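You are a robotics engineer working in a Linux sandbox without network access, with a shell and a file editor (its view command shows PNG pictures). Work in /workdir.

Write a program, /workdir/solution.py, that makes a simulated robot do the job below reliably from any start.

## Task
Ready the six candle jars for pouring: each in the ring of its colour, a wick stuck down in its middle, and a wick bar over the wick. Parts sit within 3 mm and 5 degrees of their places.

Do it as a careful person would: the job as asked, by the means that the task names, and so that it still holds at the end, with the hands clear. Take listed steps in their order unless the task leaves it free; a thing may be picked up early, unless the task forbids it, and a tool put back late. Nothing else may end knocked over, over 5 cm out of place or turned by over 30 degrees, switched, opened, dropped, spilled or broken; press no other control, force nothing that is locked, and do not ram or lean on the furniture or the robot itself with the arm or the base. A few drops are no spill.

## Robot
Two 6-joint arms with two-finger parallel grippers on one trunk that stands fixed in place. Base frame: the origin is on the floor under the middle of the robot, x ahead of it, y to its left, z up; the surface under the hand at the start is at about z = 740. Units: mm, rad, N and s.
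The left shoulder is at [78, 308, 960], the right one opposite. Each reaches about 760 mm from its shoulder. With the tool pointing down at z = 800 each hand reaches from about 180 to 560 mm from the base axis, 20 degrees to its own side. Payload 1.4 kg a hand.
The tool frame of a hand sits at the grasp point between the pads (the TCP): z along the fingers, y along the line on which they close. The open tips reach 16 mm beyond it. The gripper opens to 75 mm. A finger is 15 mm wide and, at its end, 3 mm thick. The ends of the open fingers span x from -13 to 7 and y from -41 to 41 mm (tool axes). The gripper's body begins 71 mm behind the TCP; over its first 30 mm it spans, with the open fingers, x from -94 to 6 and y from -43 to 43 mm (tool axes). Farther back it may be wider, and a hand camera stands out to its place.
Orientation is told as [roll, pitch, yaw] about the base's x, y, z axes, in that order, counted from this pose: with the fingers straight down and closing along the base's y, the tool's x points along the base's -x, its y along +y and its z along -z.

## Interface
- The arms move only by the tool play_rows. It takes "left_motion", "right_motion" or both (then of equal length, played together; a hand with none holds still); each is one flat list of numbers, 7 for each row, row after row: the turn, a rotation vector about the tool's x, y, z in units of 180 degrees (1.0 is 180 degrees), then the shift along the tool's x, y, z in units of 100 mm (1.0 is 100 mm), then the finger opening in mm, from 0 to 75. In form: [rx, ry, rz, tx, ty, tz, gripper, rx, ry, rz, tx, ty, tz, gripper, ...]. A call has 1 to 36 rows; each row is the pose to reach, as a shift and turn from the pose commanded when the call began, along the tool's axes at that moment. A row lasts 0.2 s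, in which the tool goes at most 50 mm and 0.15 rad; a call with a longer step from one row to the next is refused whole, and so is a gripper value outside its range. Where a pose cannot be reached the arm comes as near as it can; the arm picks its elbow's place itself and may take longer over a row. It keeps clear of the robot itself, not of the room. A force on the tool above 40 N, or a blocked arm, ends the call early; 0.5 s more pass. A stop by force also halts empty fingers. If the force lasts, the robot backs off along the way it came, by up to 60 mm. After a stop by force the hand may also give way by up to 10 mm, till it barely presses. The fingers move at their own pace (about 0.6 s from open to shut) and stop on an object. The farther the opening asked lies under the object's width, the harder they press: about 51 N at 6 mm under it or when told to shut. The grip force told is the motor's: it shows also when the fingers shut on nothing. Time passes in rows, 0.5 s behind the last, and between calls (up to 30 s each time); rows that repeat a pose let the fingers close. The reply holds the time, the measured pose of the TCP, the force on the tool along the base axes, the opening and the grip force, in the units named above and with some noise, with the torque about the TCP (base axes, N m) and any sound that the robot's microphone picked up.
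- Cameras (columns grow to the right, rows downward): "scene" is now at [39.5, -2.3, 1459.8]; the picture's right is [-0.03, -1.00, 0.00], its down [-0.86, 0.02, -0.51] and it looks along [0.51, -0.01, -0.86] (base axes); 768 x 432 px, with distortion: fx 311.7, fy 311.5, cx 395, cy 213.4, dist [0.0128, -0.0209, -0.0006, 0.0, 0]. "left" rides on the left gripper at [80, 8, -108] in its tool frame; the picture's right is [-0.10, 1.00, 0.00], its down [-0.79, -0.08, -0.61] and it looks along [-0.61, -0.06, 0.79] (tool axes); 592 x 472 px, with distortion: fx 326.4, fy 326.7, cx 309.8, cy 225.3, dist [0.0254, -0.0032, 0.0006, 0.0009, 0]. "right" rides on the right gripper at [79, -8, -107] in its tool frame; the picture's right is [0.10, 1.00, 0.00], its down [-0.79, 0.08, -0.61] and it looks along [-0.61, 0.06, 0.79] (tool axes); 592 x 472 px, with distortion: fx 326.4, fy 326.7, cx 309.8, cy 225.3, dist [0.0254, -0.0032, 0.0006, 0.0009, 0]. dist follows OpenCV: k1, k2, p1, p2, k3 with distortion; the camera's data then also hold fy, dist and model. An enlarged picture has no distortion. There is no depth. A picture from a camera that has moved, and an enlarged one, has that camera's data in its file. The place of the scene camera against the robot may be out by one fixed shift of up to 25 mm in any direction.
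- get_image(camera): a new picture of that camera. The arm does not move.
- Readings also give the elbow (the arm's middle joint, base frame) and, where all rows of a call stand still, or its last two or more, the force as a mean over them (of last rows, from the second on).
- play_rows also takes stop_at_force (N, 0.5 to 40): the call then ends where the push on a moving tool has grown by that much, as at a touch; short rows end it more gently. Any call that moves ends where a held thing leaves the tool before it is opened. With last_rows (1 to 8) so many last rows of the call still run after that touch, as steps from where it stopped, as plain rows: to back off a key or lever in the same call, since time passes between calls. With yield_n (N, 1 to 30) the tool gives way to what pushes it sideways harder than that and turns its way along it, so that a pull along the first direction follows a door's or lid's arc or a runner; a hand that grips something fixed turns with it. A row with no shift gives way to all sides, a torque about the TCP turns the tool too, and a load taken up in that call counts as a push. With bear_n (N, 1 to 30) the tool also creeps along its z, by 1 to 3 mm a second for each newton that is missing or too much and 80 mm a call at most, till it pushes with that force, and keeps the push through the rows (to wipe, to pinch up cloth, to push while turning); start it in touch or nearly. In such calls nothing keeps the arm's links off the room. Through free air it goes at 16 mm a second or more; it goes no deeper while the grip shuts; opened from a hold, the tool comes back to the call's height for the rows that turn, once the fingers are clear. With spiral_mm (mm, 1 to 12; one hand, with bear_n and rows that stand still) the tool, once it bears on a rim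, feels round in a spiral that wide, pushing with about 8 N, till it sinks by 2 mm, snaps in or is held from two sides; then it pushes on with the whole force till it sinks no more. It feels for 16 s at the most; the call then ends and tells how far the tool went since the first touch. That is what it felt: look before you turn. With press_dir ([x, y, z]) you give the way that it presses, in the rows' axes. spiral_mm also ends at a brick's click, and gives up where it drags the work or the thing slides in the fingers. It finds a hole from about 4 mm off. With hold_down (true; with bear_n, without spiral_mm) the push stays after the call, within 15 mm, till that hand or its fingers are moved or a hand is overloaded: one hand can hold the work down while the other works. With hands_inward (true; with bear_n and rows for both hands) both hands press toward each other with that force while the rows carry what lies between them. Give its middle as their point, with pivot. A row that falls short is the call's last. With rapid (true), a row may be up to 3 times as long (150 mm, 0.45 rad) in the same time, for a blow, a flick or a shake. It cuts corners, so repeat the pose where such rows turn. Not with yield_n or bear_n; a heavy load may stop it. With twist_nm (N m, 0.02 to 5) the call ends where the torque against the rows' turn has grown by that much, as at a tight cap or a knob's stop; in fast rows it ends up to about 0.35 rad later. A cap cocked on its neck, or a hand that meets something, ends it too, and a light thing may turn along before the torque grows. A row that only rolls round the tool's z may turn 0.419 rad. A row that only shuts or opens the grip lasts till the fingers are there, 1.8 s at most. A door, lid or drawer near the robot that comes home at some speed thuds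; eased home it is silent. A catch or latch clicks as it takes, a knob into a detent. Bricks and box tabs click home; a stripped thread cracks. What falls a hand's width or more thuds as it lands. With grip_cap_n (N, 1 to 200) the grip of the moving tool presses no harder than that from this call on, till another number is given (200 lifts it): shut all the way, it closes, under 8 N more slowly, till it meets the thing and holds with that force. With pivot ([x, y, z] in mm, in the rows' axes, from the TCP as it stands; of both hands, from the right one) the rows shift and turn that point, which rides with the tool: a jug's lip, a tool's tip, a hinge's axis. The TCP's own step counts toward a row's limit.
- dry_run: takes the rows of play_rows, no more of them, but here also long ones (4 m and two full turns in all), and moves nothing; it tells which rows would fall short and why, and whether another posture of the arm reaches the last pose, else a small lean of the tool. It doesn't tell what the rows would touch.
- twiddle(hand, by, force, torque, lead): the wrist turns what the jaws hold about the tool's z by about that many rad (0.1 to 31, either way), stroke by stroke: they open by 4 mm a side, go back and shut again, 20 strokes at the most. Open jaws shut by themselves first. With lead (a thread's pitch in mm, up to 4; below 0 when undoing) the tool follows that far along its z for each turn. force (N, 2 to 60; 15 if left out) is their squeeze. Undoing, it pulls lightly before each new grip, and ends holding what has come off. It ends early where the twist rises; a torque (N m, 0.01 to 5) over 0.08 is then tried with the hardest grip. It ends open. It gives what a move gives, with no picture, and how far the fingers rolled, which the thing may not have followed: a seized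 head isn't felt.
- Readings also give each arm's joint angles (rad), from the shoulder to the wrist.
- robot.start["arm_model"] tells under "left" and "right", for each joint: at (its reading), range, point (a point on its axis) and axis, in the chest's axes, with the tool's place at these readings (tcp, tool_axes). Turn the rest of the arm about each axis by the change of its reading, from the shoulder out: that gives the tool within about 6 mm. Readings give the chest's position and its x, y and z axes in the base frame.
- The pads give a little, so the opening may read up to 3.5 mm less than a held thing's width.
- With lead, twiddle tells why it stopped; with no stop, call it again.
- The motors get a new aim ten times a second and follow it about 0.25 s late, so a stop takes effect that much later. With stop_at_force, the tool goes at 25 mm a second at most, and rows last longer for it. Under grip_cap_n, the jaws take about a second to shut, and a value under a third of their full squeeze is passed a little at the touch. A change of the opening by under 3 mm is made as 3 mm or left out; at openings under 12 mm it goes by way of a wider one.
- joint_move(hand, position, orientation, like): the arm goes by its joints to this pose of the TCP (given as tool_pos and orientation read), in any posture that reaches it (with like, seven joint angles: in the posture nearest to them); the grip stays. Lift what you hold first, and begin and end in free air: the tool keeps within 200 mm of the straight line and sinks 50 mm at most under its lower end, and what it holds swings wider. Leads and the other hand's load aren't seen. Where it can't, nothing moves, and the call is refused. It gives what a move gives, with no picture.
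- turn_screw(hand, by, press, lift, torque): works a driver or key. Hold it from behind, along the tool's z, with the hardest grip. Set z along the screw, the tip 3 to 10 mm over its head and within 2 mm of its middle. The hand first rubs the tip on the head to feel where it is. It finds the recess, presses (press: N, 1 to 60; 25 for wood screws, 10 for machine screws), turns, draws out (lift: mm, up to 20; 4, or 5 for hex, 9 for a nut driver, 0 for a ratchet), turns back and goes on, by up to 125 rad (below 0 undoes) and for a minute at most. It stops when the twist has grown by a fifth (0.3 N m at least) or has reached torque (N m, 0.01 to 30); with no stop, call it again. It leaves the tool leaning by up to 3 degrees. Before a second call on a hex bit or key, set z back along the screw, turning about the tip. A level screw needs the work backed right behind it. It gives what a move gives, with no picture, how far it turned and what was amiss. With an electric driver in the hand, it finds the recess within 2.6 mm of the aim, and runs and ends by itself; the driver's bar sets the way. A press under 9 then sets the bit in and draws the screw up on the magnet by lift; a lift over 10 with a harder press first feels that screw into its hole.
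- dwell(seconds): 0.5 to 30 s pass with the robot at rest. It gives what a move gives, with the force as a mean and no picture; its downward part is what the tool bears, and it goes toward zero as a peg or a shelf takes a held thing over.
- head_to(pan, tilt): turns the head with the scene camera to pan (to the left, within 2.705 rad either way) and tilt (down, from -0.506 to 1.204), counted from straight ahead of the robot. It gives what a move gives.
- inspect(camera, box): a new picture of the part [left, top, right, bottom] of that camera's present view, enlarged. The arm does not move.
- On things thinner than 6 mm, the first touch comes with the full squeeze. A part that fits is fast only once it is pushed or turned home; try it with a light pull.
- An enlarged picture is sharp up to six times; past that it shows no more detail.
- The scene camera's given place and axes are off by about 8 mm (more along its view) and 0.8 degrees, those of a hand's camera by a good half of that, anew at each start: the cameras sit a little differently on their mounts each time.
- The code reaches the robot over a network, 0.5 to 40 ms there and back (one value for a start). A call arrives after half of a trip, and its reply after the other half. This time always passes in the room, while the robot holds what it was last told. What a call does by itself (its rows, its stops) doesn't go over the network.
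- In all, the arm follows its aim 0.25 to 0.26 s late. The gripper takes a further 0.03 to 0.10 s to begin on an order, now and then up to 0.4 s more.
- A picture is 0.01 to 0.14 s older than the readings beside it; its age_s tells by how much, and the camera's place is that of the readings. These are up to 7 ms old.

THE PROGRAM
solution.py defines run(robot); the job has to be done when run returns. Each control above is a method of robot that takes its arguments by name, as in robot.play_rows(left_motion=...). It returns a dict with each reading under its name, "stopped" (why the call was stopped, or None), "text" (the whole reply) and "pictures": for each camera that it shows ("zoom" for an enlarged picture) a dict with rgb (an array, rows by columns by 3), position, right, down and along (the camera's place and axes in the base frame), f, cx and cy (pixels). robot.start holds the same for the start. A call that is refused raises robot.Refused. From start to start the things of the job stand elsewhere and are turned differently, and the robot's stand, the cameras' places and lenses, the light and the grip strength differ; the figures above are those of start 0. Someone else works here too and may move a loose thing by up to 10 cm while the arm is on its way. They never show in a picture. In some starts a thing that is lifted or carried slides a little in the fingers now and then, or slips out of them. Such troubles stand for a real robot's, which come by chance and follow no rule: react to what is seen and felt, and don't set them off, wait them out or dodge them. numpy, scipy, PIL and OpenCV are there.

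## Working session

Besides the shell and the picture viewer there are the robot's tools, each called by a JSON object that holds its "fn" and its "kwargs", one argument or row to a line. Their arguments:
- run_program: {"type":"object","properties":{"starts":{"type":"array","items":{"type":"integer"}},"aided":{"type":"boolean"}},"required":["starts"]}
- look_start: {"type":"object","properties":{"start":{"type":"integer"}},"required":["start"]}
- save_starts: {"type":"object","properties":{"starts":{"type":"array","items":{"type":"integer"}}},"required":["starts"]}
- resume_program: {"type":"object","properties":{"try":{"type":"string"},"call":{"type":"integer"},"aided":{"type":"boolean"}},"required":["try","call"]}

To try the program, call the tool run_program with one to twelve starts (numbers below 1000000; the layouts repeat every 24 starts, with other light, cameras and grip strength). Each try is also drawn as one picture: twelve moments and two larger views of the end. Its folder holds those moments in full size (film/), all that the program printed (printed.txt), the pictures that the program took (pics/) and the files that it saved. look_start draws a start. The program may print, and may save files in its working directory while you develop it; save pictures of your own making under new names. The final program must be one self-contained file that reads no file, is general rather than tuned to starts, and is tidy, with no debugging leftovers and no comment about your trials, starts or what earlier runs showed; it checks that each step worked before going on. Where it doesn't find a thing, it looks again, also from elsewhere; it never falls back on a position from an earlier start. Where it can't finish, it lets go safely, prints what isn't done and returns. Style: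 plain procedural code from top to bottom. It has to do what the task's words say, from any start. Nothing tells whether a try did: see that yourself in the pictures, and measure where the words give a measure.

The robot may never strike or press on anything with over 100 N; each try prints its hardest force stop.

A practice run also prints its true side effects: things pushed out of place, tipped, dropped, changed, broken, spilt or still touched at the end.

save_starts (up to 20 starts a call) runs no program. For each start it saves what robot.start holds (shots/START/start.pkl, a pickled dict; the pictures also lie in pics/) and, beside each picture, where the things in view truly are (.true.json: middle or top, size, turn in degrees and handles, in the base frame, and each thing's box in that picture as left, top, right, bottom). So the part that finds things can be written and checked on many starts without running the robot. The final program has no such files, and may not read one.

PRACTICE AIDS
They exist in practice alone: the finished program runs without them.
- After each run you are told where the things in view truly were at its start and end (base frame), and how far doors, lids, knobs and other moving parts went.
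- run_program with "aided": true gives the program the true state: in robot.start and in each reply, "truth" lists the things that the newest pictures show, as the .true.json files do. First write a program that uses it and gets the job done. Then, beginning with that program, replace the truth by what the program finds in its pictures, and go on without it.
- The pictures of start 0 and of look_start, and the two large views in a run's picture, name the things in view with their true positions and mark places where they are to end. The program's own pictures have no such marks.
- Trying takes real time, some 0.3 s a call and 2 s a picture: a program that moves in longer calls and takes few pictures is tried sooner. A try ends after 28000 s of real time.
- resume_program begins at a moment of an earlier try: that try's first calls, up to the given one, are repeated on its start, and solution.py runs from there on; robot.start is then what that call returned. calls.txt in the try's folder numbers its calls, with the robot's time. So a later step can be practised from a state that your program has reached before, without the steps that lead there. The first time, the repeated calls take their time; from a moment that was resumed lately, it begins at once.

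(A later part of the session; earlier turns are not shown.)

```bash
cd /workdir && ls && wc -l src/*.py && cat src/g_hands.py
```

```text
_resume.py
acc.py
an1.py
an2.py
an3.py
base.py
bond.py
build.py
cals.pkl
dev.py
devrun.py
devtools.py
ed.py
exp1.py
exp10.py
exp11.py
exp12.py
exp13.py
exp14.py
exp15.py
exp16.py
exp16h.py
exp17.py
exp17h.py
exp18.py
exp19.py
exp19h.py
exp2.py
exp20.py
exp21.py
exp22.py
exp22a.py
exp23.py
exp24.py
exp25.py
exp26.py
exp27.py
exp27h.py
exp28.py
exp28h.py
exp29.py
exp3.py
exp4.py
exp5.py
exp6.py
exp7.py
exp8.py
exp9.py
firsts.pkl
firsts2.pkl
kin.py
lint.py
mkfirsts.py
mont.py
p1.py
p2.py
p3.py
p4.py
p5.py
pics
rows048.pkl
rows049.pkl
rows053.pkl
rows054.pkl
rows055.pkl
runs
shots
solution.py
src
src_019
src_020
src_022
src_046
src_048
src_049
src_052
start0
state.py
summ.py
t0.py
t1.py
t10.py
t100.py
t101.py
t102.py
t103.py
t104.py
t11.py
t12.py
t13.py
t14.py
t15.py
t16.py
t17.py
t18.py
t19.py
t2.py
t20.py
t21.py
t22.py
t23.py
t24.py
t25.py
t26.py
t27.py
t28.py
t29.py
t3.py
t30.py
t31.py
t32.py
t33.py
t34.py
t35.py
t36.py
t37.py
t38.py
t39.py
t4.py
t40.py
t41.py
t42.py
t43.py
t44.py
t45.py
t46.py
t47.py
t48.py
t49.py
t5.py
t50.py
t51.py
t52.py
t53.py
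t54.py
t55.py
t56.py
t57.py
t58.py
t59.py
t6.py
t60.py
t61.py
t62.py
t63.py
t64.py
t65.py
t66.py
t67.py
t68.py
t69.py
t7.py
t70.py
t71.py
t72.py
t73.py
t74.py
t75.py
t76.py
t77.py
t78.py
t79.py
t8.py
t80.py
t81.py
t82.py
t83.py
t84.py
t85.py
t86.py
t87.py
t88.py
t89.py
t9.py
t90.py
t91.py
t92.py
t93.py
t94.py
t95.py
t96.py
t97.py
t98.py
t99.py
tools.py
v
   168 src/a_geom.py
   166 src/b_shapes.py
   172 src/c_vision.py
   302 src/d_arm.py
   437 src/e_scene.py
   367 src/f_plan.py
   424 src/g_hands.py
   167 src/h_job.py
  2203 total
# ---------------------------------------------------------------- picking up and setting down
# While a part is held, arm.hold is its pose in the tool's axes. The pads centre what they hold, so
# held parts show by how much the fingers lie beside where the calibration has them: arm.aside.

WEIGHT = {"jar": 1.0, "wick": 0.0, "bar": 0.1}
GRIP_RANGE = {"jar": (51.0, 61.0), "wick": (0.8, 6.0), "bar": (12.5, 20.0)}
MISFIT_ACCEPTED = {"jar": 0.9, "wick": 0.65, "bar": 0.65}


def travel(scene, arm, goal, load=None):
    """Takes the hand, with the thing that it holds, to a posture in free air."""
    points = apply(arm.hold, part_skin(load.kind)) if load else np.zeros((0, 3))
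    follow(arm, [[q] for q in route(arm, goal, obstacles(scene, load), points)])


def park(scene, arm):
    if np.abs(arm.q - parked(arm)).max() > 0.1:
        travel(scene, arm, parked(arm))
        synchronise(arm)


def slide(arm, tool, pace=0.5, free=True):
    follow(arm, [straight(arm, tool_pose(arm), tool)], pace, free)


def rise(arm, height):
    slide(arm, shifted(tool_pose(arm), height * EZ), free=False)


def held_pose(arm):
    return tool_pose(arm) @ arm.hold


def holds(arm, kind):
    return GRIP_RANGE[kind][0] < arm.width < GRIP_RANGE[kind][1]


def check_grip(arm, kind):
    if not holds(arm, kind):
        raise Trouble("the fingers do not hold the %s" % kind)


def grip(arm, kind):
    set_grip(arm, 0)
    check_grip(arm, kind)


def unstick(arm, wick):
    """Rocks a held wick, so that its glue does not take the jar along."""
    q, wick.stuck = arm.q.copy(), False
    for turn in (0.022, 0.0):
        follow(arm, [[q + [0, 0, 0, 0, turn, 0]]], 0.3, False)


def hover_over(scene, stance):
    """Takes the open hand to a stance's height above it, and gives the view from there."""
    stance.arm.grip = stance.opening
    travel(scene, stance.arm, nearest_joints(stance.arm, shifted(stance.tool, stance.lift * EZ)))
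    return look(stance.arm)


def see_again(scene, view, thing):
    """Where a view from the hand shows a thing that is about to be taken."""
    if thing.ring is not None:
        seen = see_seated(scene, view, thing.kind, thing.ring, thing.pose)
        if seen is None:
            thing.good = None
            raise Trouble("the %s is not seen at its ring" % thing.kind)
        return seen
    near, far = (recognise(scene, view, thing.kind, thing.pose, 0.12, shift) for shift in ((3, 3, 0.7), (8, 8, 0.7)))
    seen = far if far and (not near or far.merit > 1.2 * near.merit) else near
    note("pick", view, thing.kind, thing.pose, seen and seen.pose, seen and seen.support)  # DEV
    if seen is None:
        scene.misses.append(thing.pose)
        raise Trouble("the %s is not where it was" % thing.kind)
    return seen.pose


def reach_for(scene, thing, stance):
    """Brings the open fingers round a thing, and moves the stance to where the thing is found."""
    arm, kind = stance.arm, thing.kind
    seen = see_again(scene, hover_over(scene, stance), thing)
    change, thing.pose = upright(seen) @ inv(upright(thing.pose)), seen
    stance.tool, stance.part = change @ stance.tool, change @ stance.part
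    slide(arm, shifted(stance.tool, 7 * EZ))
    aim(arm, TCP, stance.tool[:3, 3], 1.0)
    sink(arm, TCP, stance.tool[2, 3])
    miss = tool_pose(arm)[:3, 3] - stance.tool[:3, 3]
    note("reached", None, miss)  # DEV
    if miss[2] > 3:
        sink(arm, TCP, stance.tool[2, 3])
    if tool_pose(arm)[2, 3] > stance.tool[2, 3] + 5:
        raise Trouble("the fingers do not get down to the %s" % kind)


def take(scene, thing, stance):
    """Grips a thing. The pads centre it and turn it their way, but leave its swing between them as it is."""
    arm = stance.arm
    reach_for(scene, thing, stance)
    grip(arm, thing.kind)
    planned = inv(stance.tool) @ stance.part
    arm.hold = nudged(planned, step_to(planned, inv(tool_pose(arm)) @ stance.part) * [1, 0, 1, 0, 1, 0])
    note("grip", None, thing.kind, arm.hold[:3, 3], arm.width)  # DEV
    arm.load = WEIGHT[thing.kind]
    for other in stack(scene, thing.ring) if thing.ring is not None else ():
        other.stuck = False
    if thing.kind == "wick" and thing.ring is not None:
        unstick(arm, thing)
    thing.ring = thing.good = None


def turn_bar(scene, thing, stance):
    """Turns a lying bar: open fingers close on it and open again, shut ones push its end round."""
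    arm = stance.arm
    reach_for(scene, thing, stance)
    thing.pose = stance.part
    if stance.opening:
        set_grip(arm, 0)
        note("pinch", None, stance.arm.width)  # DEV
        let_go(arm, arm.width + 15, stance.lift)
    else:
        slide(arm, shifted(stance.tool, stance.stroke), 0.2)
        note("swung", None, tool_pose(arm)[:3, 3] - stance.tool[:3, 3] - stance.stroke)  # DEV
        rise(arm, stance.lift)


def let_go(arm, opening, lift):
    set_grip(arm, min(opening, OPEN))
    arm.hold, arm.load = None, 0.0
    rise(arm, lift)


def see_load(arm, kind, inside=None):
    """Takes a picture and corrects the hold by it; the part may have slid and swung between the pads.

    A bar may be seen end-on and a wick may be hidden inside a jar; then the grip alone shows that they are held.
    """
    check_grip(arm, kind)
    view = look(arm)
    T, hidden = view.tool @ arm.hold, inside and jar_wall(view, inside.pose)
    swing = np.r_[np.cross(view.tool[:3, 1], view.tool[:3, :3] @ arm.hold[:3, 3]), view.tool[:3, 1]]
    fits = []
    for slip, sway in ((0.2, 0.2),) if inside else ((2.5, 1.5), (6.0, 6.0)):
        spread = np.c_[leeway((slip, 1.2, slip), (0.7 * DEG, 0, 0.7 * DEG), view.tool[:3, :3]), swing * sway * DEG]
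        fits.append(fit(view, kind, T, spread, hidden))
        note("held", view, kind, T, fits[-1].pose, fits[-1].support, fits[-1].count)  # DEV
    seen = fits[-1] if fits[-1].support > fits[0].support + 0.07 else fits[0]
    if seen.support > 0.45:
        arm.hold = inv(view.tool) @ seen.pose
        if kind != "bar":
            arm.aside += 0.4 * (apply(arm.hold, GRIP_HEIGHT[kind] * EZ)[1] - arm.aside)
    elif kind != "bar" and not inside:
        raise Trouble("the %s is not seen in the hand" % kind)
    view.masked |= cover(view, [apply(view.tool @ arm.hold, piece) for piece in PIECES[kind]])
    return view


def goal_for(scene, view, kind, ring):
    goal = see_goal(scene, view, kind, ring)
    if goal is None:
        raise Trouble("the jar is not seen in its ring")
    return goal[:3, 3]


def bring(arm, stance, place, pace=0.5):
    """Takes the held part straight to a place, turned as planned."""
    slide(arm, pose(place, stance.part[:3, :3]) @ inv(arm.hold), pace)


def carry_over(scene, thing, stance, aside=0.0):
    part = shifted(stance.part, stance.lift * EZ + aside)
    travel(scene, stance.arm, nearest_joints(stance.arm, part @ inv(stance.arm.hold)), thing)


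def lower(arm, goal, depth, tolerance):
    """Lowers the held part's foot through goal and on by depth, and gives how far above goal it ends."""
    foot = arm.hold[:3, 3]
    miss = aim(arm, foot, goal, tolerance)
    note("aimed", None, miss, held_pose(arm)[:3, 3] - goal)  # DEV
    sink(arm, foot, goal[2] - depth)
    note("sunk", None, held_pose(arm)[:3, 3] - goal, lean(held_pose(arm)) / DEG)  # DEV
    return held_pose(arm)[2, 3] - goal[2]


def set_down(scene, thing, stance):
    """Sets the held thing down on the table or the card."""
    arm = stance.arm
    carry_over(scene, thing, stance)
    bring(arm, stance, stance.part[:3, 3] + 8 * EZ)
    lower(arm, stance.part[:3, 3], 1.5, 2.0)
    thing.pose = stance.part
    let_go(arm, RELEASE_OPENING[thing.kind], stance.lift)


def place_jar(scene, stance, ring, aside):
    arm = stance.arm
    goal = goal_for(scene, see_load(arm, "jar"), "jar", ring)
    for _ in range(3):
        bring(arm, stance, goal + (POCKET_DEPTH + 8) * EZ)
        goal = goal_for(scene, see_load(arm, "jar"), "jar", ring) + aside
        lower(arm, goal + (POCKET_DEPTH - 2) * EZ, 2.0, 0.6)
        glide(arm, arm.hold[:3, 3], goal - 1.5 * EZ)
        note("down", None, held_pose(arm)[:3, 3] - goal, lean(held_pose(arm)) / DEG)  # DEV
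        if held_pose(arm)[2, 3] < goal[2] + POCKET_DEPTH / 2:
            return
    raise Trouble("the jar does not go into its ring")


def stand_wick(arm, goal):
    """Stands the held wick on the floor of a jar, and gives by how much it misses the goal."""
    lower(arm, goal, 1.0, 0.5)
    for _ in range(3):
        if np.linalg.norm(held_pose(arm)[:2, 3] - goal[:2]) > 1.0:
            glide(arm, arm.hold[:3, 3], goal + 6 * EZ)
            lower(arm, goal, 1.0, 0.5)
    return (held_pose(arm)[:3, 3] - goal) * [1, 1, 0]


def place_wick(scene, stance, ring):
    arm = stance.arm
    goal = goal_for(scene, see_load(arm, "wick"), "wick", ring)
    bring(arm, stance, goal + 8 * EZ)
    return stand_wick(arm, goal_for(scene, see_load(arm, "wick", seated(scene, "jar", ring)), "wick", ring))


def slot_offset(stance):
    """How far the middle of the slot lies beside that of the underside, for a bar that is held rolled."""
    return BAR_HEIGHT / 2 * (stance.part[:3, 2] * [1, 1, 0])


def see_wick(scene, view, ring):
    """Corrects a seated wick's place by a view from the hand, and gives what was measured."""
    seen, wick = measure(scene, view, "wick", ring), seated(scene, "wick", ring)
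    if seen is None:
        wick.good = None
        raise Trouble("the wick is not seen in its jar")
    wick.pose = seen.pose
    return seen


def thread_bar(scene, stance, ring):
    """Brings the bar's slot down over the wick's tip."""
    arm, slot = stance.arm, slot_offset(stance)
    wick = see_wick(scene, see_load(arm, "bar"), ring)
    seated(scene, "wick", ring).stuck = False
    tip = apply(wick.shown, WICK_HEIGHT * EZ)
    goal = apply(wick.goal, (SEAT_HEIGHT["bar"] - SEAT_HEIGHT["wick"]) * EZ)
    bring(arm, stance, tip - slot + 7 * EZ)
    lower(arm, tip - slot / 2, 5.0, 0.7)
    bring(arm, stance, goal - slot + 10 * EZ, 0.25)
    if held_pose(arm)[2, 3] > tip[2] - 8:
        raise Trouble("the bar does not go over the wick")


def land_bar(scene, stance, ring):
    """Sets the threaded bar on the jar's rim; held rolled, it touches with its lower edge first."""
    goal = goal_for(scene, see_load(stance.arm, "bar"), "bar", ring)
    touch = BAR_HALF[1] * np.sin(lean(stance.part))
    lower(stance.arm, goal - slot_offset(stance) + (touch + 2.5) * EZ, 2.5, 0.6)


def check_seat(scene, view, thing):
    """Settles by a view from the hand whether a part sits well, sits amiss, or is not at its seat at all."""
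    seen = measure(scene, view, thing.kind, thing.ring) or measure(scene, view, thing.kind, thing.ring, STRAY_LEEWAY)
    thing.looks += 1
    if seen is None:
        if thing.looks >= MOST_LOOKS:
            scene.misses.append(thing.pose)
            lost = KINDS[KINDS.index(thing.kind):]
            scene.things = [other for other in scene.things if other.ring != thing.ring or other.kind not in lost]
        raise Trouble("the %s is not seen at its place" % thing.kind)
    note("CHECK", None, thing.kind, thing.ring, seen.misfit, lean(seen.pose) / DEG)  # DEV
    tries = scene.tries[thing.kind, thing.ring]
    caught = thing.kind == "jar" and lean(seen.pose) > CAUGHT and tries < 4 and len(stack(scene, thing.ring)) == 1
    accepted = np.clip(MISFIT_ACCEPTED[thing.kind] + 0.1 * (tries - 1), 0.65, 0.9)
    thing.pose, thing.good = seen.pose, seen.misfit < accepted and not caught


def place(scene, thing, stance, ring, threaded):
    """Seats the held thing and looks whether it sits well. A bar may be on its wick already."""
    arm, kind, off = stance.arm, thing.kind, 0.0
    if threaded:
        bring(arm, stance, held_pose(arm)[:3, 3] + 9 * EZ, 0.25)
    elif kind == "bar":
        carry_over(scene, thing, stance, -20 * np.sign(stance.part[0, 1]) * stance.part[:3, 1])
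        thread_bar(scene, stance, ring)
    else:
        carry_over(scene, thing, stance)
    if kind == "jar":
        place_jar(scene, stance, ring, np.clip(20 * thing.pose[:3, 2], -0.8, 0.8) * [1, 1, 0])
    elif kind == "wick":
        off = place_wick(scene, stance, ring)
    else:
        land_bar(scene, stance, ring)
    thing.pose = shifted(seat(scene, kind, ring), goal_shift(scene, kind, ring) + off)
    thing.ring, thing.good, thing.looks = ring, None, 0
    scene.tries[kind, ring] += 1
    let_go(arm, stance.opening, stance.lift)
    check_seat(scene, look(arm), thing)


# ---------------------------------------------------------------- sticking a wick down
# The glue takes only under a firm, straight push, and lets go if the wick is tilted by half a degree.

FIRM_PRESS, LIGHT_PRESS, PRESS_TRIES = 13.0, 6.0, 4
DRIFT_ALLOWED = np.array([1.0, 0.45])  # of the pressing fingertips: along their heading and across it
WELL_CENTRED = 1.5


def reach_for_wick(scene, wick, stance):
    """Brings the open fingertips evenly round a seated wick's end, and gives what was seen of the wick."""
    arm, point = stance.arm, PINCH + [0, stance.arm.aside, 0]
    stance.tool = pinch_pose(wick.pose, stance.tool[:3, :3])
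    slide(arm, shifted(stance.tool, 8 * EZ))
    seen = see_wick(scene, look(arm), wick.ring)
    end = apply(seen.shown, PINCH_HEIGHT * EZ)
    for attempt in range(6):
        aim(arm, point, end, 0.45, 0.2 * DEG)
        sink(arm, point, end[2], free=True)
        relax(arm, 3)
        tool = tool_pose(arm)
        miss = apply(tool, point) - end
        note("at wick", None, miss @ rz(heading(-stance.tool[:3, 0])), tool[2, 1] / DEG)  # DEV
        uneven = max(abs(miss @ tool[:3, 1]) / 0.45, abs(tool[2, 1]) / (0.2 * DEG))
        if miss[2] < 3.5 and uneven < 1 + 0.1 * attempt ** 2:
            return seen
    raise Trouble("the fingers do not get down to the wick")


def centre_wick(scene, wick, stance):
    """Lifts a seated wick a little and sets it down in the middle."""
    arm, seen = stance.arm, reach_for_wick(scene, wick, stance)
    grip(arm, "wick")
    arm.hold = inv(tool_pose(arm)) @ seen.shown
    arm.hold[1, 3] += arm.aside - apply(arm.hold, PINCH_HEIGHT * EZ)[1]
    unstick(arm, wick)
    glide(arm, arm.hold[:3, 3], held_pose(arm)[:3, 3] + 6 * EZ)
    wick.pose = shifted(wick.pose, (seen.goal - seen.shown)[:3, 3] + stand_wick(arm, seen.goal[:3, 3]))
    note("CENTRED", None, wick.ring, (seen.shown - seen.goal)[:3, 3], held_pose(arm)[:3, 3] - seen.goal[:3, 3])  # DEV
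    set_grip(arm, stance.opening)
    arm.hold = None


def pinch_place(scene, arm, ring):
    """Where the fingertips are against a jar, by the hand's camera."""
    view = look(arm)
    jar = see_seated(scene, view, "jar", ring, seated(scene, "jar", ring).pose, STEADY_LEEWAY)
    if jar is None:
        raise Trouble("the jar is not seen in its ring")
    return apply(view.tool, PINCH) - apply(jar, JAR_HEIGHT * EZ)


def press_once(scene, wick, stance):
    """Pinches a seated wick's end and presses it down; tells whether it was pressed hard and straight enough.

    The push is eased before the fingers open, or else the hand would plunge.
    """
    arm = stance.arm
    reach_for_wick(scene, wick, stance)
    start = pinch_place(scene, arm, wick.ring)
    q0 = arm.q.copy()  # DEV
    grip(arm, "wick")
    q1, f0, roll = arm.q.copy(), arm.force[2], tool_pose(arm)[2, 1] / DEG  # DEV
    foot = PINCH - PINCH_HEIGHT * tool_pose(arm)[2, :3]
    force = bear_down(arm, foot, FIRM_PRESS)
    drift, felt = (pinch_place(scene, arm, wick.ring) - start) * [1, 1, 0], arm.force[2]
    q2 = arm.q.copy()  # DEV
    bear_down(arm, foot, LIGHT_PRESS)
    back, q3, held, f1 = pinch_place(scene, arm, wick.ring) - start, arm.q.copy(), apply(tool_pose(arm), PINCH), arm.force[2]  # DEV
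    arm.grip = stance.opening
    relax(arm, 1)
    wick.pose = shifted(wick.pose, drift)
    across = rz(heading(stance.tool[:3, 0]))[:, :2]
    H = rz(heading(-stance.tool[:3, 0]))  # DEV
    note("PRESSED", None, wick.ring, dict(force=force, f0=f0, felt=felt, f1=f1, drift=drift @ H, back=back @ H, roll=roll, h=start[2] - 26, rel=(apply(tool_pose(arm), PINCH) - held) @ H, tilt=np.arccos(-stance.tool[2, 2]) / DEG, bend=elbow_bend(q0) / DEG, grip=(q1 - q0) * 1e3, dq=(q2 - q1) * 1e3, dq2=(q3 - q2) * 1e3, dq3=(arm.q - q3) * 1e3, q=q0, hand=arm.hand))  # DEV
    return felt > 0.6 * force and np.linalg.norm(drift @ across / DRIFT_ALLOWED) < 1


def check_wick(scene, arm, wick):
    """Looks whether a wick and its bar sit well. A view does not tell how far away a wick is, so it takes two."""
    view, parts = look(arm), stack(scene, wick.ring)[1:]
    for thing in parts:
        thing.looks, thing.good = 0, None
    for thing in parts:
        check_seat(scene, view, thing)
    stance = side_stance(scene, arm, wick.pose, unit((wick.pose - view.camera)[:3, 3] * [1, 1, 0]))
    if stance:
        before = wick.pose  # DEV
        travel(scene, arm, stance.q)
        wick.good = None
        check_seat(scene, look(arm), wick)
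        note("SIDE", None, wick.ring, (before - seated(scene, "jar", wick.ring).pose)[:2, 3], (wick.pose - seated(scene, "jar", wick.ring).pose)[:2, 3], wick_truth(wick))  # DEV


def press_wick(scene, wick):
    """Sticks a seated wick down in the middle of its jar."""
    stance = press_stance(scene, wick)
    scene.tries["press", wick.ring] += 1
    if stance is None:
        raise Trouble("no hand can press the wick of ring %d" % (wick.ring + 1))
    arm = stance.arm
    for other in scene.arms:
        if other is not arm:
            park(scene, other)
    scene.setbacks.append(stance.tool)
    arm.grip, wick.stuck = stance.opening, False
    travel(scene, arm, nearest_joints(arm, shifted(stance.tool, stance.lift * EZ)))
    try:
        off = (wick.pose - seat(scene, "wick", wick.ring))[:3, 3] - goal_shift(scene, "wick", wick.ring)
        if np.linalg.norm(off[:2]) > WELL_CENTRED:
            centre_wick(scene, wick, stance)
        wick.stuck = any(press_once(scene, wick, stance) for _ in range(PRESS_TRIES))
    finally:
        if arm.grip < stance.opening:
            arm.grip, arm.hold = stance.opening, None
            relax(arm, 2)
        wick.good = None
        slide(arm, shifted(stance.tool, stance.lift * EZ))
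    check_wick(scene, arm, wick)
    if wick.stuck and wick.good:
        scene.setbacks.pop()
        scene.tries["press", wick.ring] = 0
```

```bash
cd /workdir && cat src/h_job.py && cat src/d_arm.py
```

```text
# ---------------------------------------------------------------- the job

PATIENCE = 14  # rounds that may pass without one more part sitting well
MOST_SEARCHES = 3
MOST_PRESSES = 3


def set_up(scene):
    """Gets the arms out of the way, finds the board, and calibrates both arms against it."""
    for arm in scene.arms:
        synchronise(arm)
        follow(arm, [[parked(arm)]])
    find_board(scene)
    scene.poster = find_poster(scene)
    for arm in scene.arms:
        calibrate_arm(arm, scene.board)


def report(trouble):
    print("Setback: %s." % trouble)
    note("SETBACK", None, str(trouble))  # DEV


def back_off(scene, move, stance):
    """After a setback: sets down what the hand still holds, or else just clears away."""
    arm, thing = move.pick.arm, move.thing
    try:
        if arm.hold is not None and holds(arm, thing.kind):
            rise(arm, max(5.0, BOARD_TOP + WICK_HEIGHT + 8 - held_pose(arm)[2, 3]))
            spot = cheapest(there.get(move.pick.hold) for there in ways_to_leave(scene, thing))
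            set_down(scene, thing, spot or move.pick)
            return
    except Trouble as trouble:
        report(trouble)
    let_go(arm, arm.width + 14, np.clip(stance.tool[2, 3] + stance.lift - tool_pose(arm)[2, 3], 0, 65))


def make_move(scene, move):
    """Carries a move out, and tells whether it went without a setback."""
    note("MOVE", None, move.thing.kind, move.thing.pose, move.ring, move.pick.arm.hand, move.cost, move.pick.tool, move.place and move.place.tool)  # DEV
    thing, stance = move.thing, move.pick
    threaded = thing.kind == "bar" and thing.ring is not None and thing.ring == move.ring
    try:
        if move.place is None:
            scene.setbacks.append(stance.tool)
            turn_bar(scene, thing, stance)
            return True
        take(scene, thing, stance)
        if not threaded:
            rise(stance.arm, stance.lift)
            check_grip(stance.arm, thing.kind)
        stance = move.place
        if move.ring is None:
            set_down(scene, thing, stance)
        else:
            place(scene, thing, stance, move.ring, threaded)
        return True
    except Trouble as trouble:
        report(trouble)
        scene.setbacks.append(stance.tool)
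        scene.tries["setback", thing.kind] += 1
        back_off(scene, move, stance)
        return False


def look_at_seat(scene, thing):
    """Checks a seated part that is in doubt with a hand's camera, each time from another side."""
    top = stack(scene, thing.ring)[-1]
    stance = cheapest(all_stances(scene, top.kind, top.pose, "place", top).values())
    note("DOUBT", None, thing.kind, thing.ring)  # DEV
    if stance is None:
        thing.good = False
        return
    scene.setbacks.append(stance.tool)
    check_seat(scene, hover_over(scene, stance), thing)


def hand_views(scene, arm):
    """Views of the table from a hand."""
    for yaw, reach in ((35, 250), (35, 430), (0, 430), (0, 250), (-40, 250), (-40, 430)):
        R = rz(SIDE[arm.hand] * yaw * DEG)
        tool = pose(shoulder(arm.hand) + R @ [reach, 0, -50], R @ tool_axes(0, 5 * DEG))
        if stance_cost(arm, tool, 0, [arm.grip], obstacles(scene)) < np.inf:
            travel(scene, arm, joints_for(arm, tool))
            yield look(arm)


def search_for(scene, kind):
    """Looks for missing parts from elsewhere: in other parts of the scene camera's view, then with the hands."""
    scene.tries["search", kind] += 1
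    scene.misses += [thing.pose for thing in of_kind(scene, kind)
                     if thing.ring is None and not misses_at(scene, thing.pose) and not ways_to_take(scene, thing)]
    for x, y in product((300, 720), (520, 0, -520)):
        if is_short(scene, kind):
            view = zoom_on_table(scene, x, y, (220, 280))
            note("SEARCH", view, kind)  # DEV
            add_confirmed(scene, finds(scene, [(view, candidates(scene, view, kind))], kind, 0.12 * (kind == "jar")))
    for arm in scene.arms:
        for view in hand_views(scene, arm) if is_short(scene, kind) else ():
            note("SEARCH", view, kind)  # DEV
            near = [T for T in candidates(scene, view, kind) if np.linalg.norm((T - view.camera)[:3, 3]) < 480]
            add_loose(scene, finds(scene, [(view, near)], kind, -0.15 * (kind == "bar")))
            if not is_short(scene, kind):
                break
        park(scene, arm)


def choose_move(scene, kind):
    """The next move toward seating the parts of this kind; where there is none, missing parts are searched for."""
    while open_rings(scene, kind):
        move = (preparing_move(scene) if kind == "jar" else None) or next_move(scene, kind)
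        if move or scene.tries["search", kind] >= MOST_SEARCHES:
            return move
        search_for(scene, kind)
    return None


def wicks_to_press(scene):
    """The seated wicks that are off their middle or not stuck down. Threading a bar may undo the glue."""
    stacks = [stack(scene, ring) for ring in range(len(RINGS)) if scene.tries["press", ring] < MOST_PRESSES]
    return [parts[1] for parts in stacks if len(parts) > 1 and parts[0].good
            and (not parts[1].good or parts[-1].good and not parts[1].stuck)]


def one_round(scene):
    """Looks the table over and does the next thing; tells whether there was anything to do."""
    for arm in scene.arms:
        park(scene, arm)
    survey(scene)
    note("SURVEY", None, [sum(t.ring is None for t in of_kind(scene, k)) for k in KINDS], "%.0f s" % time.process_time())  # DEV
    LOG.append(("things", pickle.dumps([scene.things, scene.board, scene.cards, scene.poster, [a.calibration for a in scene.arms]])))  # DEV
    doubtful = [thing for ring in range(len(RINGS)) for thing in stack(scene, ring) if thing.good is None]
    if doubtful:
        look_at_seat(scene, doubtful[0])
        return True
    move = None if wicks_to_press(scene) else next(filter(None, (choose_move(scene, kind) for kind in KINDS)), None)
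    if move and not make_move(scene, move):
        return True
    wicks = wicks_to_press(scene)
    for wick in wicks:
        press_wick(scene, wick)
    return bool(move or wicks)


def run(robot):
    scene = SimpleNamespace(robot=robot, arms=[make_arm(robot, hand) for hand in SIDE], things=[], cards=[],
                            setbacks=[], misses=[], tries=Counter())
    SCENES.append(scene)  # DEV
    try:
        set_up(scene)
    except Trouble as trouble:
        print("Nothing is done: %s." % trouble)
        return
    progress = [0]
    while len(progress) - np.argmax(progress) <= PATIENCE:
        try:
            if not one_round(scene):
                break
        except Trouble as trouble:
            report(trouble)
        progress.append(sum(bool(thing.good) for thing in scene.things))
    for kind in KINDS:
        for ring in range(len(RINGS)):
            if not is_done(scene, kind, ring):
                print("Not done: the %s of ring %d." % (kind, ring + 1))
            elif kind == "wick" and not seated(scene, kind, ring).stuck:
                print("Not done: the wick of ring %d may not be stuck down." % (ring + 1))
# ---------------------------------------------------------------- the arms
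# An arm's calibration holds, in this order: shift and turn of its base, five joint offsets,
# four joints' sag for each N m, shift and turn of its camera.

USUAL_CALIBRATION = np.r_[np.zeros(4), -0.8 * DEG, np.zeros(6), 0.4e-3, 1.0e-3, 6e-3, 23e-3, np.zeros(6)]
CALIBRATION_SCATTER = np.r_[25, 25, 8, 0.5 * DEG, 0.7 * DEG, [1.2 * DEG] * 3, [3 * DEG] * 3,
                            0.4e-3, 0.7e-3, 4e-3, 10e-3, 4, 4, 8, [0.35 * DEG] * 3]
YAW_PLAY = 0.15 * DEG
FRICTION = np.array([4, 14, 9, 6, 7, 6]) * 1e-3  # how far a sliding joint trails its command
JITTER = np.array([3, 4, 5, 3.5, 2.3, 2.5]) * 1e-3  # how far from its mark a joint comes to rest
USUAL_BIAS = np.array([0, 1, -4, 1, 0, 0]) * 1e-3  # command less reading at which a joint bears no friction
STIFFNESS = np.array([80, 80, 80, 10, 10, 10.0])  # N m / rad
MOST_LEAD = 0.25  # a tool that is commanded to pitch farther ahead of where it is counts as blocked
OPEN = 75.0
TCP, CAMERA = np.zeros(3), np.array([80.0, 0, -107])


class Trouble(Exception):
    """A step did not work out; the scene has to be looked at anew."""


def make_arm(robot, hand):
    arm = SimpleNamespace(robot=robot, hand=hand, calibration=USUAL_CALIBRATION.copy(), sightings=[], slack=0.0,
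                          aside=0.0, q=None, command=None, grip=OPEN, bias=None, hold=None, load=0.0)
    take_readings(arm, robot.start)
    return arm


def take_readings(arm, reply):
    """The joint angles are told coarsely; the finely told place of the tool sharpens them."""
    a, side = reply[arm.hand + "_joint angles"], SIDE[arm.hand]
    q = np.array([-side * a[0], a[1], a[3] - np.pi / 2, a[4] - np.pi / 2, side * (a[5] - np.pi / 2), side * a[6]])
    T, origins, axes = chain(arm.hand, q)
    q += np.linalg.pinv(np.cross(axes, T[:3, 3] - origins).T) @ (reply[arm.hand + "_tool_pos"] - T[:3, 3])
    if arm.q is not None:
        arm.slack = np.clip(arm.slack + q[0] - arm.q[0], -YAW_PLAY, YAW_PLAY)
    arm.q, arm.width, arm.force = q, reply[arm.hand + "_width"], np.array(reply[arm.hand + "_wrist_force"])


def joint_errors(hand, q, calibration, slack):
    return np.r_[-slack, calibration[6:11]] + np.r_[0, calibration[11:15], 0] * gravity_torque(hand, q)


def base_error(hand, calibration):
    return nudged(pose(shoulder(hand)), calibration[:6]) @ pose(-shoulder(hand))


def true_pose(hand, q, calibration, slack):
    return base_error(hand, calibration) @ forward(hand, q + joint_errors(hand, q, calibration, slack))


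def tool_pose(arm, q=None):
    """Where the tool truly is at these readings, or now."""
    return true_pose(arm.hand, arm.q if q is None else q, arm.calibration, arm.slack)


def joints_for(arm, T):
    """The readings at which the tool truly is at T."""
    q = inverse(arm.hand, inv(base_error(arm.hand, arm.calibration)) @ T)
    return q - joint_errors(arm.hand, q, arm.calibration, arm.slack) if q[2] > STRAIGHT else np.r_[q[:2], -np.pi, q[3:]]


def nearest_joints(arm, T):
    """The readings for T or, if that lies too far out, for the first pose in reach on the way to the shoulder."""
    q = joints_for(arm, T)
    while q[2] < Q_MIN[2] + 0.08:
        T = shifted(T, 2 * unit(shoulder(arm.hand) - T[:3, 3]))
        q = joints_for(arm, T)
    return q


def lead_for(arm, q, point, force):
    """How far the soft joints must be commanded ahead for a point of the tool to push upward with a force."""
    T, origins, axes = chain(arm.hand, q)
    return force * np.cross(axes, apply(T, point) - origins)[:, 2] / 1000 / STIFFNESS


def synchronise(arm):
    """Rows count from the last command; this makes that command known by going to where the arm is."""
    arm.command, arm.bias = np.clip(arm.q, Q_MIN + [0, 0, 0.1, 0, 0, 0], Q_MAX), USUAL_BIAS.copy()
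    T = forward(arm.hand, arm.command)
    angles = Rotation.from_matrix(T[:3, :3] @ DOWN).as_euler("xyz")
    try:
        take_readings(arm, arm.robot.joint_move(hand=arm.hand, position=T[:3, 3].tolist(), orientation=angles.tolist()))
    except arm.robot.Refused as refusal:
        print("The %s arm stays as it is: %s" % (arm.hand, refusal))


def play(arm, commands, rapid=False):
    """Plays joint commands, one for each row."""
    commands = np.clip(commands, Q_MIN - 0.02, Q_MAX + 0.02)
    for first in range(0, len(commands), 36):
        start, part, rows = inv(forward(arm.hand, arm.command)), commands[first:first + 36], []
        for q in part:
            T = start @ forward(arm.hand, q)
            rows += [*(rotvec(T[:3, :3]) / np.pi), *(T[:3, 3] / 100), arm.grip]
        try:
            reply = arm.robot.play_rows(rapid=rapid, **{arm.hand + "_motion": [float(v) for v in rows]})
        except arm.robot.Refused as refusal:
            raise Trouble("a move was refused: %s" % refusal)
        arm.command = part[-1]
        take_readings(arm, reply)
        LOG.append(("play", arm.hand, reply["time_s"], arm.command.copy(), arm.q.copy(), arm.force, arm.width, reply["stopped"], {k:v for k,v in reply.items() if k in ("text","truth")}))  # DEV
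        if reply["stopped"] or "out of reach" in reply["text"]:
            synchronise(arm)
            if reply["stopped"] or np.abs(commands[-1] - arm.q).max() > 0.08:
                raise Trouble(reply["stopped"] or "the %s arm fell short" % arm.hand)


def eased(hand, path, pace):
    """Rows along a joint path that start and end softly; pace is the share of the top speed.

    A nearly straight elbow is moved slowly, or else the arm is not where it is read to be for a while.
    """
    path = np.array(path)
    fine = np.vstack([np.linspace(a, b, 6, endpoint=False) for a, b in zip(path, path[1:])] + [path[-1:]])
    poses = [forward(hand, q) for q in fine]
    steps = np.array([step_to(a, b) for a, b in zip(poses, poses[1:])])
    cost = np.maximum(np.linalg.norm(steps[:, :3], axis=1) / 46, np.linalg.norm(steps[:, 3:], axis=1) / 0.138)
    cost = np.maximum(cost, pace * np.abs(np.diff(12 / np.maximum(elbow_bend(fine), 0.15))))
    along = np.r_[0, np.cumsum(cost + 1e-9)]
    count = int(np.ceil(along[-1] / pace + min(2, 3 * along[-1])))
    speed = np.minimum(1, np.minimum(np.arange(count) + 1, count - np.arange(count)) / 3)
    marks = np.cumsum(speed) / speed.sum() * along[-1]
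    return list(np.array([np.interp(marks, along, fine[:, j]) for j in range(6)]).T)


def follow(arm, legs, pace=1.0, free=True):
    """Moves along joint paths. Moving joints are led by their friction, the others are left at ease."""
    rows, command, last, way = [], arm.command, arm.q, np.zeros(6)
    for leg in legs:
        path = [command]
        for q in leg:
            moves = np.abs(q - last) > 1.5e-3
            way, last = np.where(moves, np.sign(q - last), way), np.where(moves, q, last)
            command = q + arm.bias + way * FRICTION + lead_for(arm, q, TCP, arm.load)
            path.append(command)
        rows += eased(arm.hand, path, pace)
    play(arm, rows)
    if free:
        arm.bias += np.abs(way) * np.clip(0.35 * (last - arm.q), -4e-3, 4e-3)


def straight(arm, A, B):
    """Joint path along the straight line between two tool poses."""
    step = step_to(A, B)
    count = int(max(np.linalg.norm(step[:3]) / 15, np.linalg.norm(step[3:]) / 0.15)) + 1
    return [nearest_joints(arm, nudged(A, step * (k + 1) / count)) for k in range(count)]


def set_grip(arm, width):
    arm.grip = float(width)
    play(arm, [arm.command] * 2)


def point_rates(arm, point):
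    """How a point that rides with the tool moves for each joint's turn, one column a joint."""
    T, origins, axes = chain(arm.hand, arm.q + joint_errors(arm.hand, arm.q, arm.calibration, arm.slack))
    return base_error(arm.hand, arm.calibration)[:3, :3] @ np.cross(axes, apply(T, point) - origins).T


def aim(arm, point, goal, tolerance, level=np.inf, tries=8):
    """Sets the wrist so that a point will meet its goal when the arm sinks by its shoulder alone.

    The line on which the fingers close is made level to within the given angle. The joints stick and
    slip, so as few as need be are moved, and each try ends a little off by chance; the first good one is kept.
    """
    joints, arc, bias = (3, 4) if level == np.inf else (3, 4, 5), point_rates(arm, point)[:, 1], arm.bias.copy()
    gauge = np.c_[np.eye(2), -arc[:2] / arc[2]] / tolerance
    for attempt in range(tries + 1):
        tool, moves = tool_pose(arm), point_rates(arm, point)
        error = np.r_[gauge @ (goal - apply(tool, point)), -tool[2, 1] / level]
        if np.abs(error).max() < 1 + 0.06 * attempt or attempt == tries:
            arm.bias = bias
            return np.abs(error).max()
        rates = np.vstack([gauge @ moves, (point_rates(arm, point + [0, 1, 0]) - moves)[2] / level])
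        options = []
        for used in (list(some) for count in (1, 2, 3) for some in combinations(joints, count)):
            change = np.linalg.solve(rates[:, used].T @ rates[:, used] + 200 * np.eye(len(used)), rates[:, used].T @ error)
            miss = np.sum((rates[:, used] @ change - error) ** 2) + np.sum((rates[:, used] * JITTER[used]) ** 2) / 2
            options.append((miss + 200 * change @ change, used, change))
        _, used, change = min(options, key=lambda option: option[0])
        q = arm.q.copy()
        q[used] += np.sign(change) * np.clip(np.abs(change), 3e-3, 0.08)
        follow(arm, [[q]], 0.4)


def sink(arm, point, z, free=False):
    """Lowers a point to a height by the shoulder alone, the steadiest way that the arm can move."""
    q = arm.q.copy()
    q[1] += (z - apply(tool_pose(arm), point)[2]) / point_rates(arm, point)[2, 1]
    if q[1] > arm.q[1] + 2e-3:
        follow(arm, [[q]], 0.2, free)


def glide(arm, point, goal, free=False):
    """A short straight move of a point, by shoulder and wrist."""
    q, joints = arm.q.copy(), [1, 3, 4]
    q[joints] += np.linalg.solve(point_rates(arm, point)[:, joints], goal - apply(tool_pose(arm), point))
    follow(arm, [[q]], 0.2, free)


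def bear_down(arm, point, force):
    """Pushes straight down through a point that rests on something, and gives the force that the joints allow."""
    lead = lead_for(arm, arm.q, point, -force)
    share = min(1.0, MOST_LEAD / abs(lead[1:4].sum()))
    pushing = arm.q + arm.bias + share * lead + np.tanh(share * lead / FRICTION) * FRICTION * [0, 1, 1, 1, 0, 0]
    play(arm, list(np.linspace(arm.command, pushing, 7)[1:]) + [pushing] * 3)
    return share * force


def relax(arm, rows):
    """Takes the commands back to where the joints are, so that none of them pushes."""
    play(arm, np.linspace(arm.command, arm.q + arm.bias, rows + 1)[1:], rapid=True)


def parked(arm):
    """The posture in which an arm is clear of the table and out of the scene camera's view."""
    return np.array([0.25 * SIDE[arm.hand], -0.38, 0.0, -0.15, 0, 0])


def camera_pose(arm, sighting, calibration):
    mount = sighting.mount @ nudged(pose(), calibration[15:])
    return true_pose(arm.hand, sighting.q, calibration, sighting.slack) @ mount


def look(arm):
    """A view from the hand's camera, taken once the arm has settled, with the hand itself masked."""
    take_readings(arm, arm.robot.dwell(seconds=0.5 if elbow_bend(arm.q) > 30 * DEG else 3.0))
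    reply = arm.robot.get_image(camera=arm.hand)
    picture = reply["pictures"][arm.hand]
    view = make_view(picture)
    view.sighting = SimpleNamespace(q=arm.q, slack=arm.slack, mount=inv(forward(arm.hand, arm.q)) @ view.given)
    view.camera, view.tool = camera_pose(arm, view.sighting, arm.calibration), tool_pose(arm)
    view.masked = cover(view, [apply(view.tool, piece) for piece in hand_pieces(arm.hand, arm.width)[:3]])
    log_view(view, ("look", arm.hand, pack(picture), vars(view.sighting).copy(), view.camera, view.tool, arm.width, reply.get('truth')))  # DEV
    return view


def calibrate(arm, board):
    """Fits the arm's calibration to all its sightings of the board, and gives each one's misfit."""
    def residuals(x):
        calibration = USUAL_CALIBRATION + x * CALIBRATION_SCATTER
        seen = [s.weight @ step_to(board, camera_pose(arm, s, calibration) @ s.board) for s in arm.sightings]
        return np.concatenate(seen + [x])

    result = least_squares(residuals, (arm.calibration - USUAL_CALIBRATION) / CALIBRATION_SCATTER, max_nfev=6)
    arm.calibration = USUAL_CALIBRATION + result.x * CALIBRATION_SCATTER
    return np.sqrt(np.mean(result.fun[:6 * len(arm.sightings)].reshape(-1, 6) ** 2, axis=1))


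def swivel(view, T, shift, turn):
    """The leeway of a thing in a view whose camera may be shifted and turned."""
    spread = leeway(shift, turn)
    spread[:3, 3:] = np.cross(spread[3:, 3:].T, T[:3, 3] - view.camera[:3, 3]).T
    return spread


def board_viewpoints(arm, board, count, seed):
    """Joint angles, as unlike each other as can be, from which the hand's camera sees the board."""
    rng, found = np.random.default_rng(seed), []
    for _ in range(1500):
        target = apply(board, rng.uniform(-1, 1, 3) * [25, 60, 0])
        yaw = heading(target - shoulder(arm.hand)) + rng.uniform(-85, 85) * DEG
        R = tool_axes(yaw, rng.uniform(0, 50) * DEG, rng.uniform(-12, 12) * DEG)
        T = pose(target - R @ (CAMERA + rng.uniform(220, 340) * unit(np.array([-0.3, 0, 1]))), R)
        q = joints_for(arm, T)
        if within_limits(q, 0.12) and elbow_bend(q) > 42 * DEG and 900 < T[2, 3] and T[0, 3] < 600:
            found.append(q)
    found = np.array(found)
    scaled = (found - found.mean(0)) / found.std(0)
    chosen = [np.argmin((scaled ** 2).sum(1))]
    while len(chosen) < count:
        chosen.append(np.argmax(np.linalg.norm(scaled[:, None] - scaled[chosen], axis=2).min(1)))
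    return sorted(found[chosen], key=lambda q: q[5])


def sight_board(arm, board):
    """Adds what the hand's camera sees of the board to the arm's calibration."""
    view = look(arm)
    seen = fit(view, "board", board, swivel(view, board, 8.0, (3 if len(arm.sightings) < 2 else 1.5) * DEG))
    if seen.count > 130 and seen.support > 0.75:
        scatter = np.linalg.inv(seen.information) + np.diag([0.3] * 3 + [0.05 * DEG] * 3) ** 2
        view.sighting.board = inv(view.camera) @ seen.pose
        view.sighting.weight = np.linalg.inv(np.linalg.cholesky(scatter))
        arm.sightings.append(view.sighting)
        calibrate(arm, board)


def calibrate_arm(arm, board):
    """Views the board from many sides, till enough of the sightings agree with each other."""
    for seed in (1, 2, 3):
        for q in board_viewpoints(arm, board, 10, seed):
            follow(arm, [[q]])
            sight_board(arm, board)
        follow(arm, [[parked(arm)]])
        while arm.sightings and calibrate(arm, board).max() > 2.0:
            del arm.sightings[calibrate(arm, board).argmax()]
        note("calibrated", None, arm.hand, calibrate(arm, board))  # DEV
        if len(arm.sightings) >= 7:
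            return
    raise Trouble("the %s hand's camera does not make out the board" % arm.hand)
```

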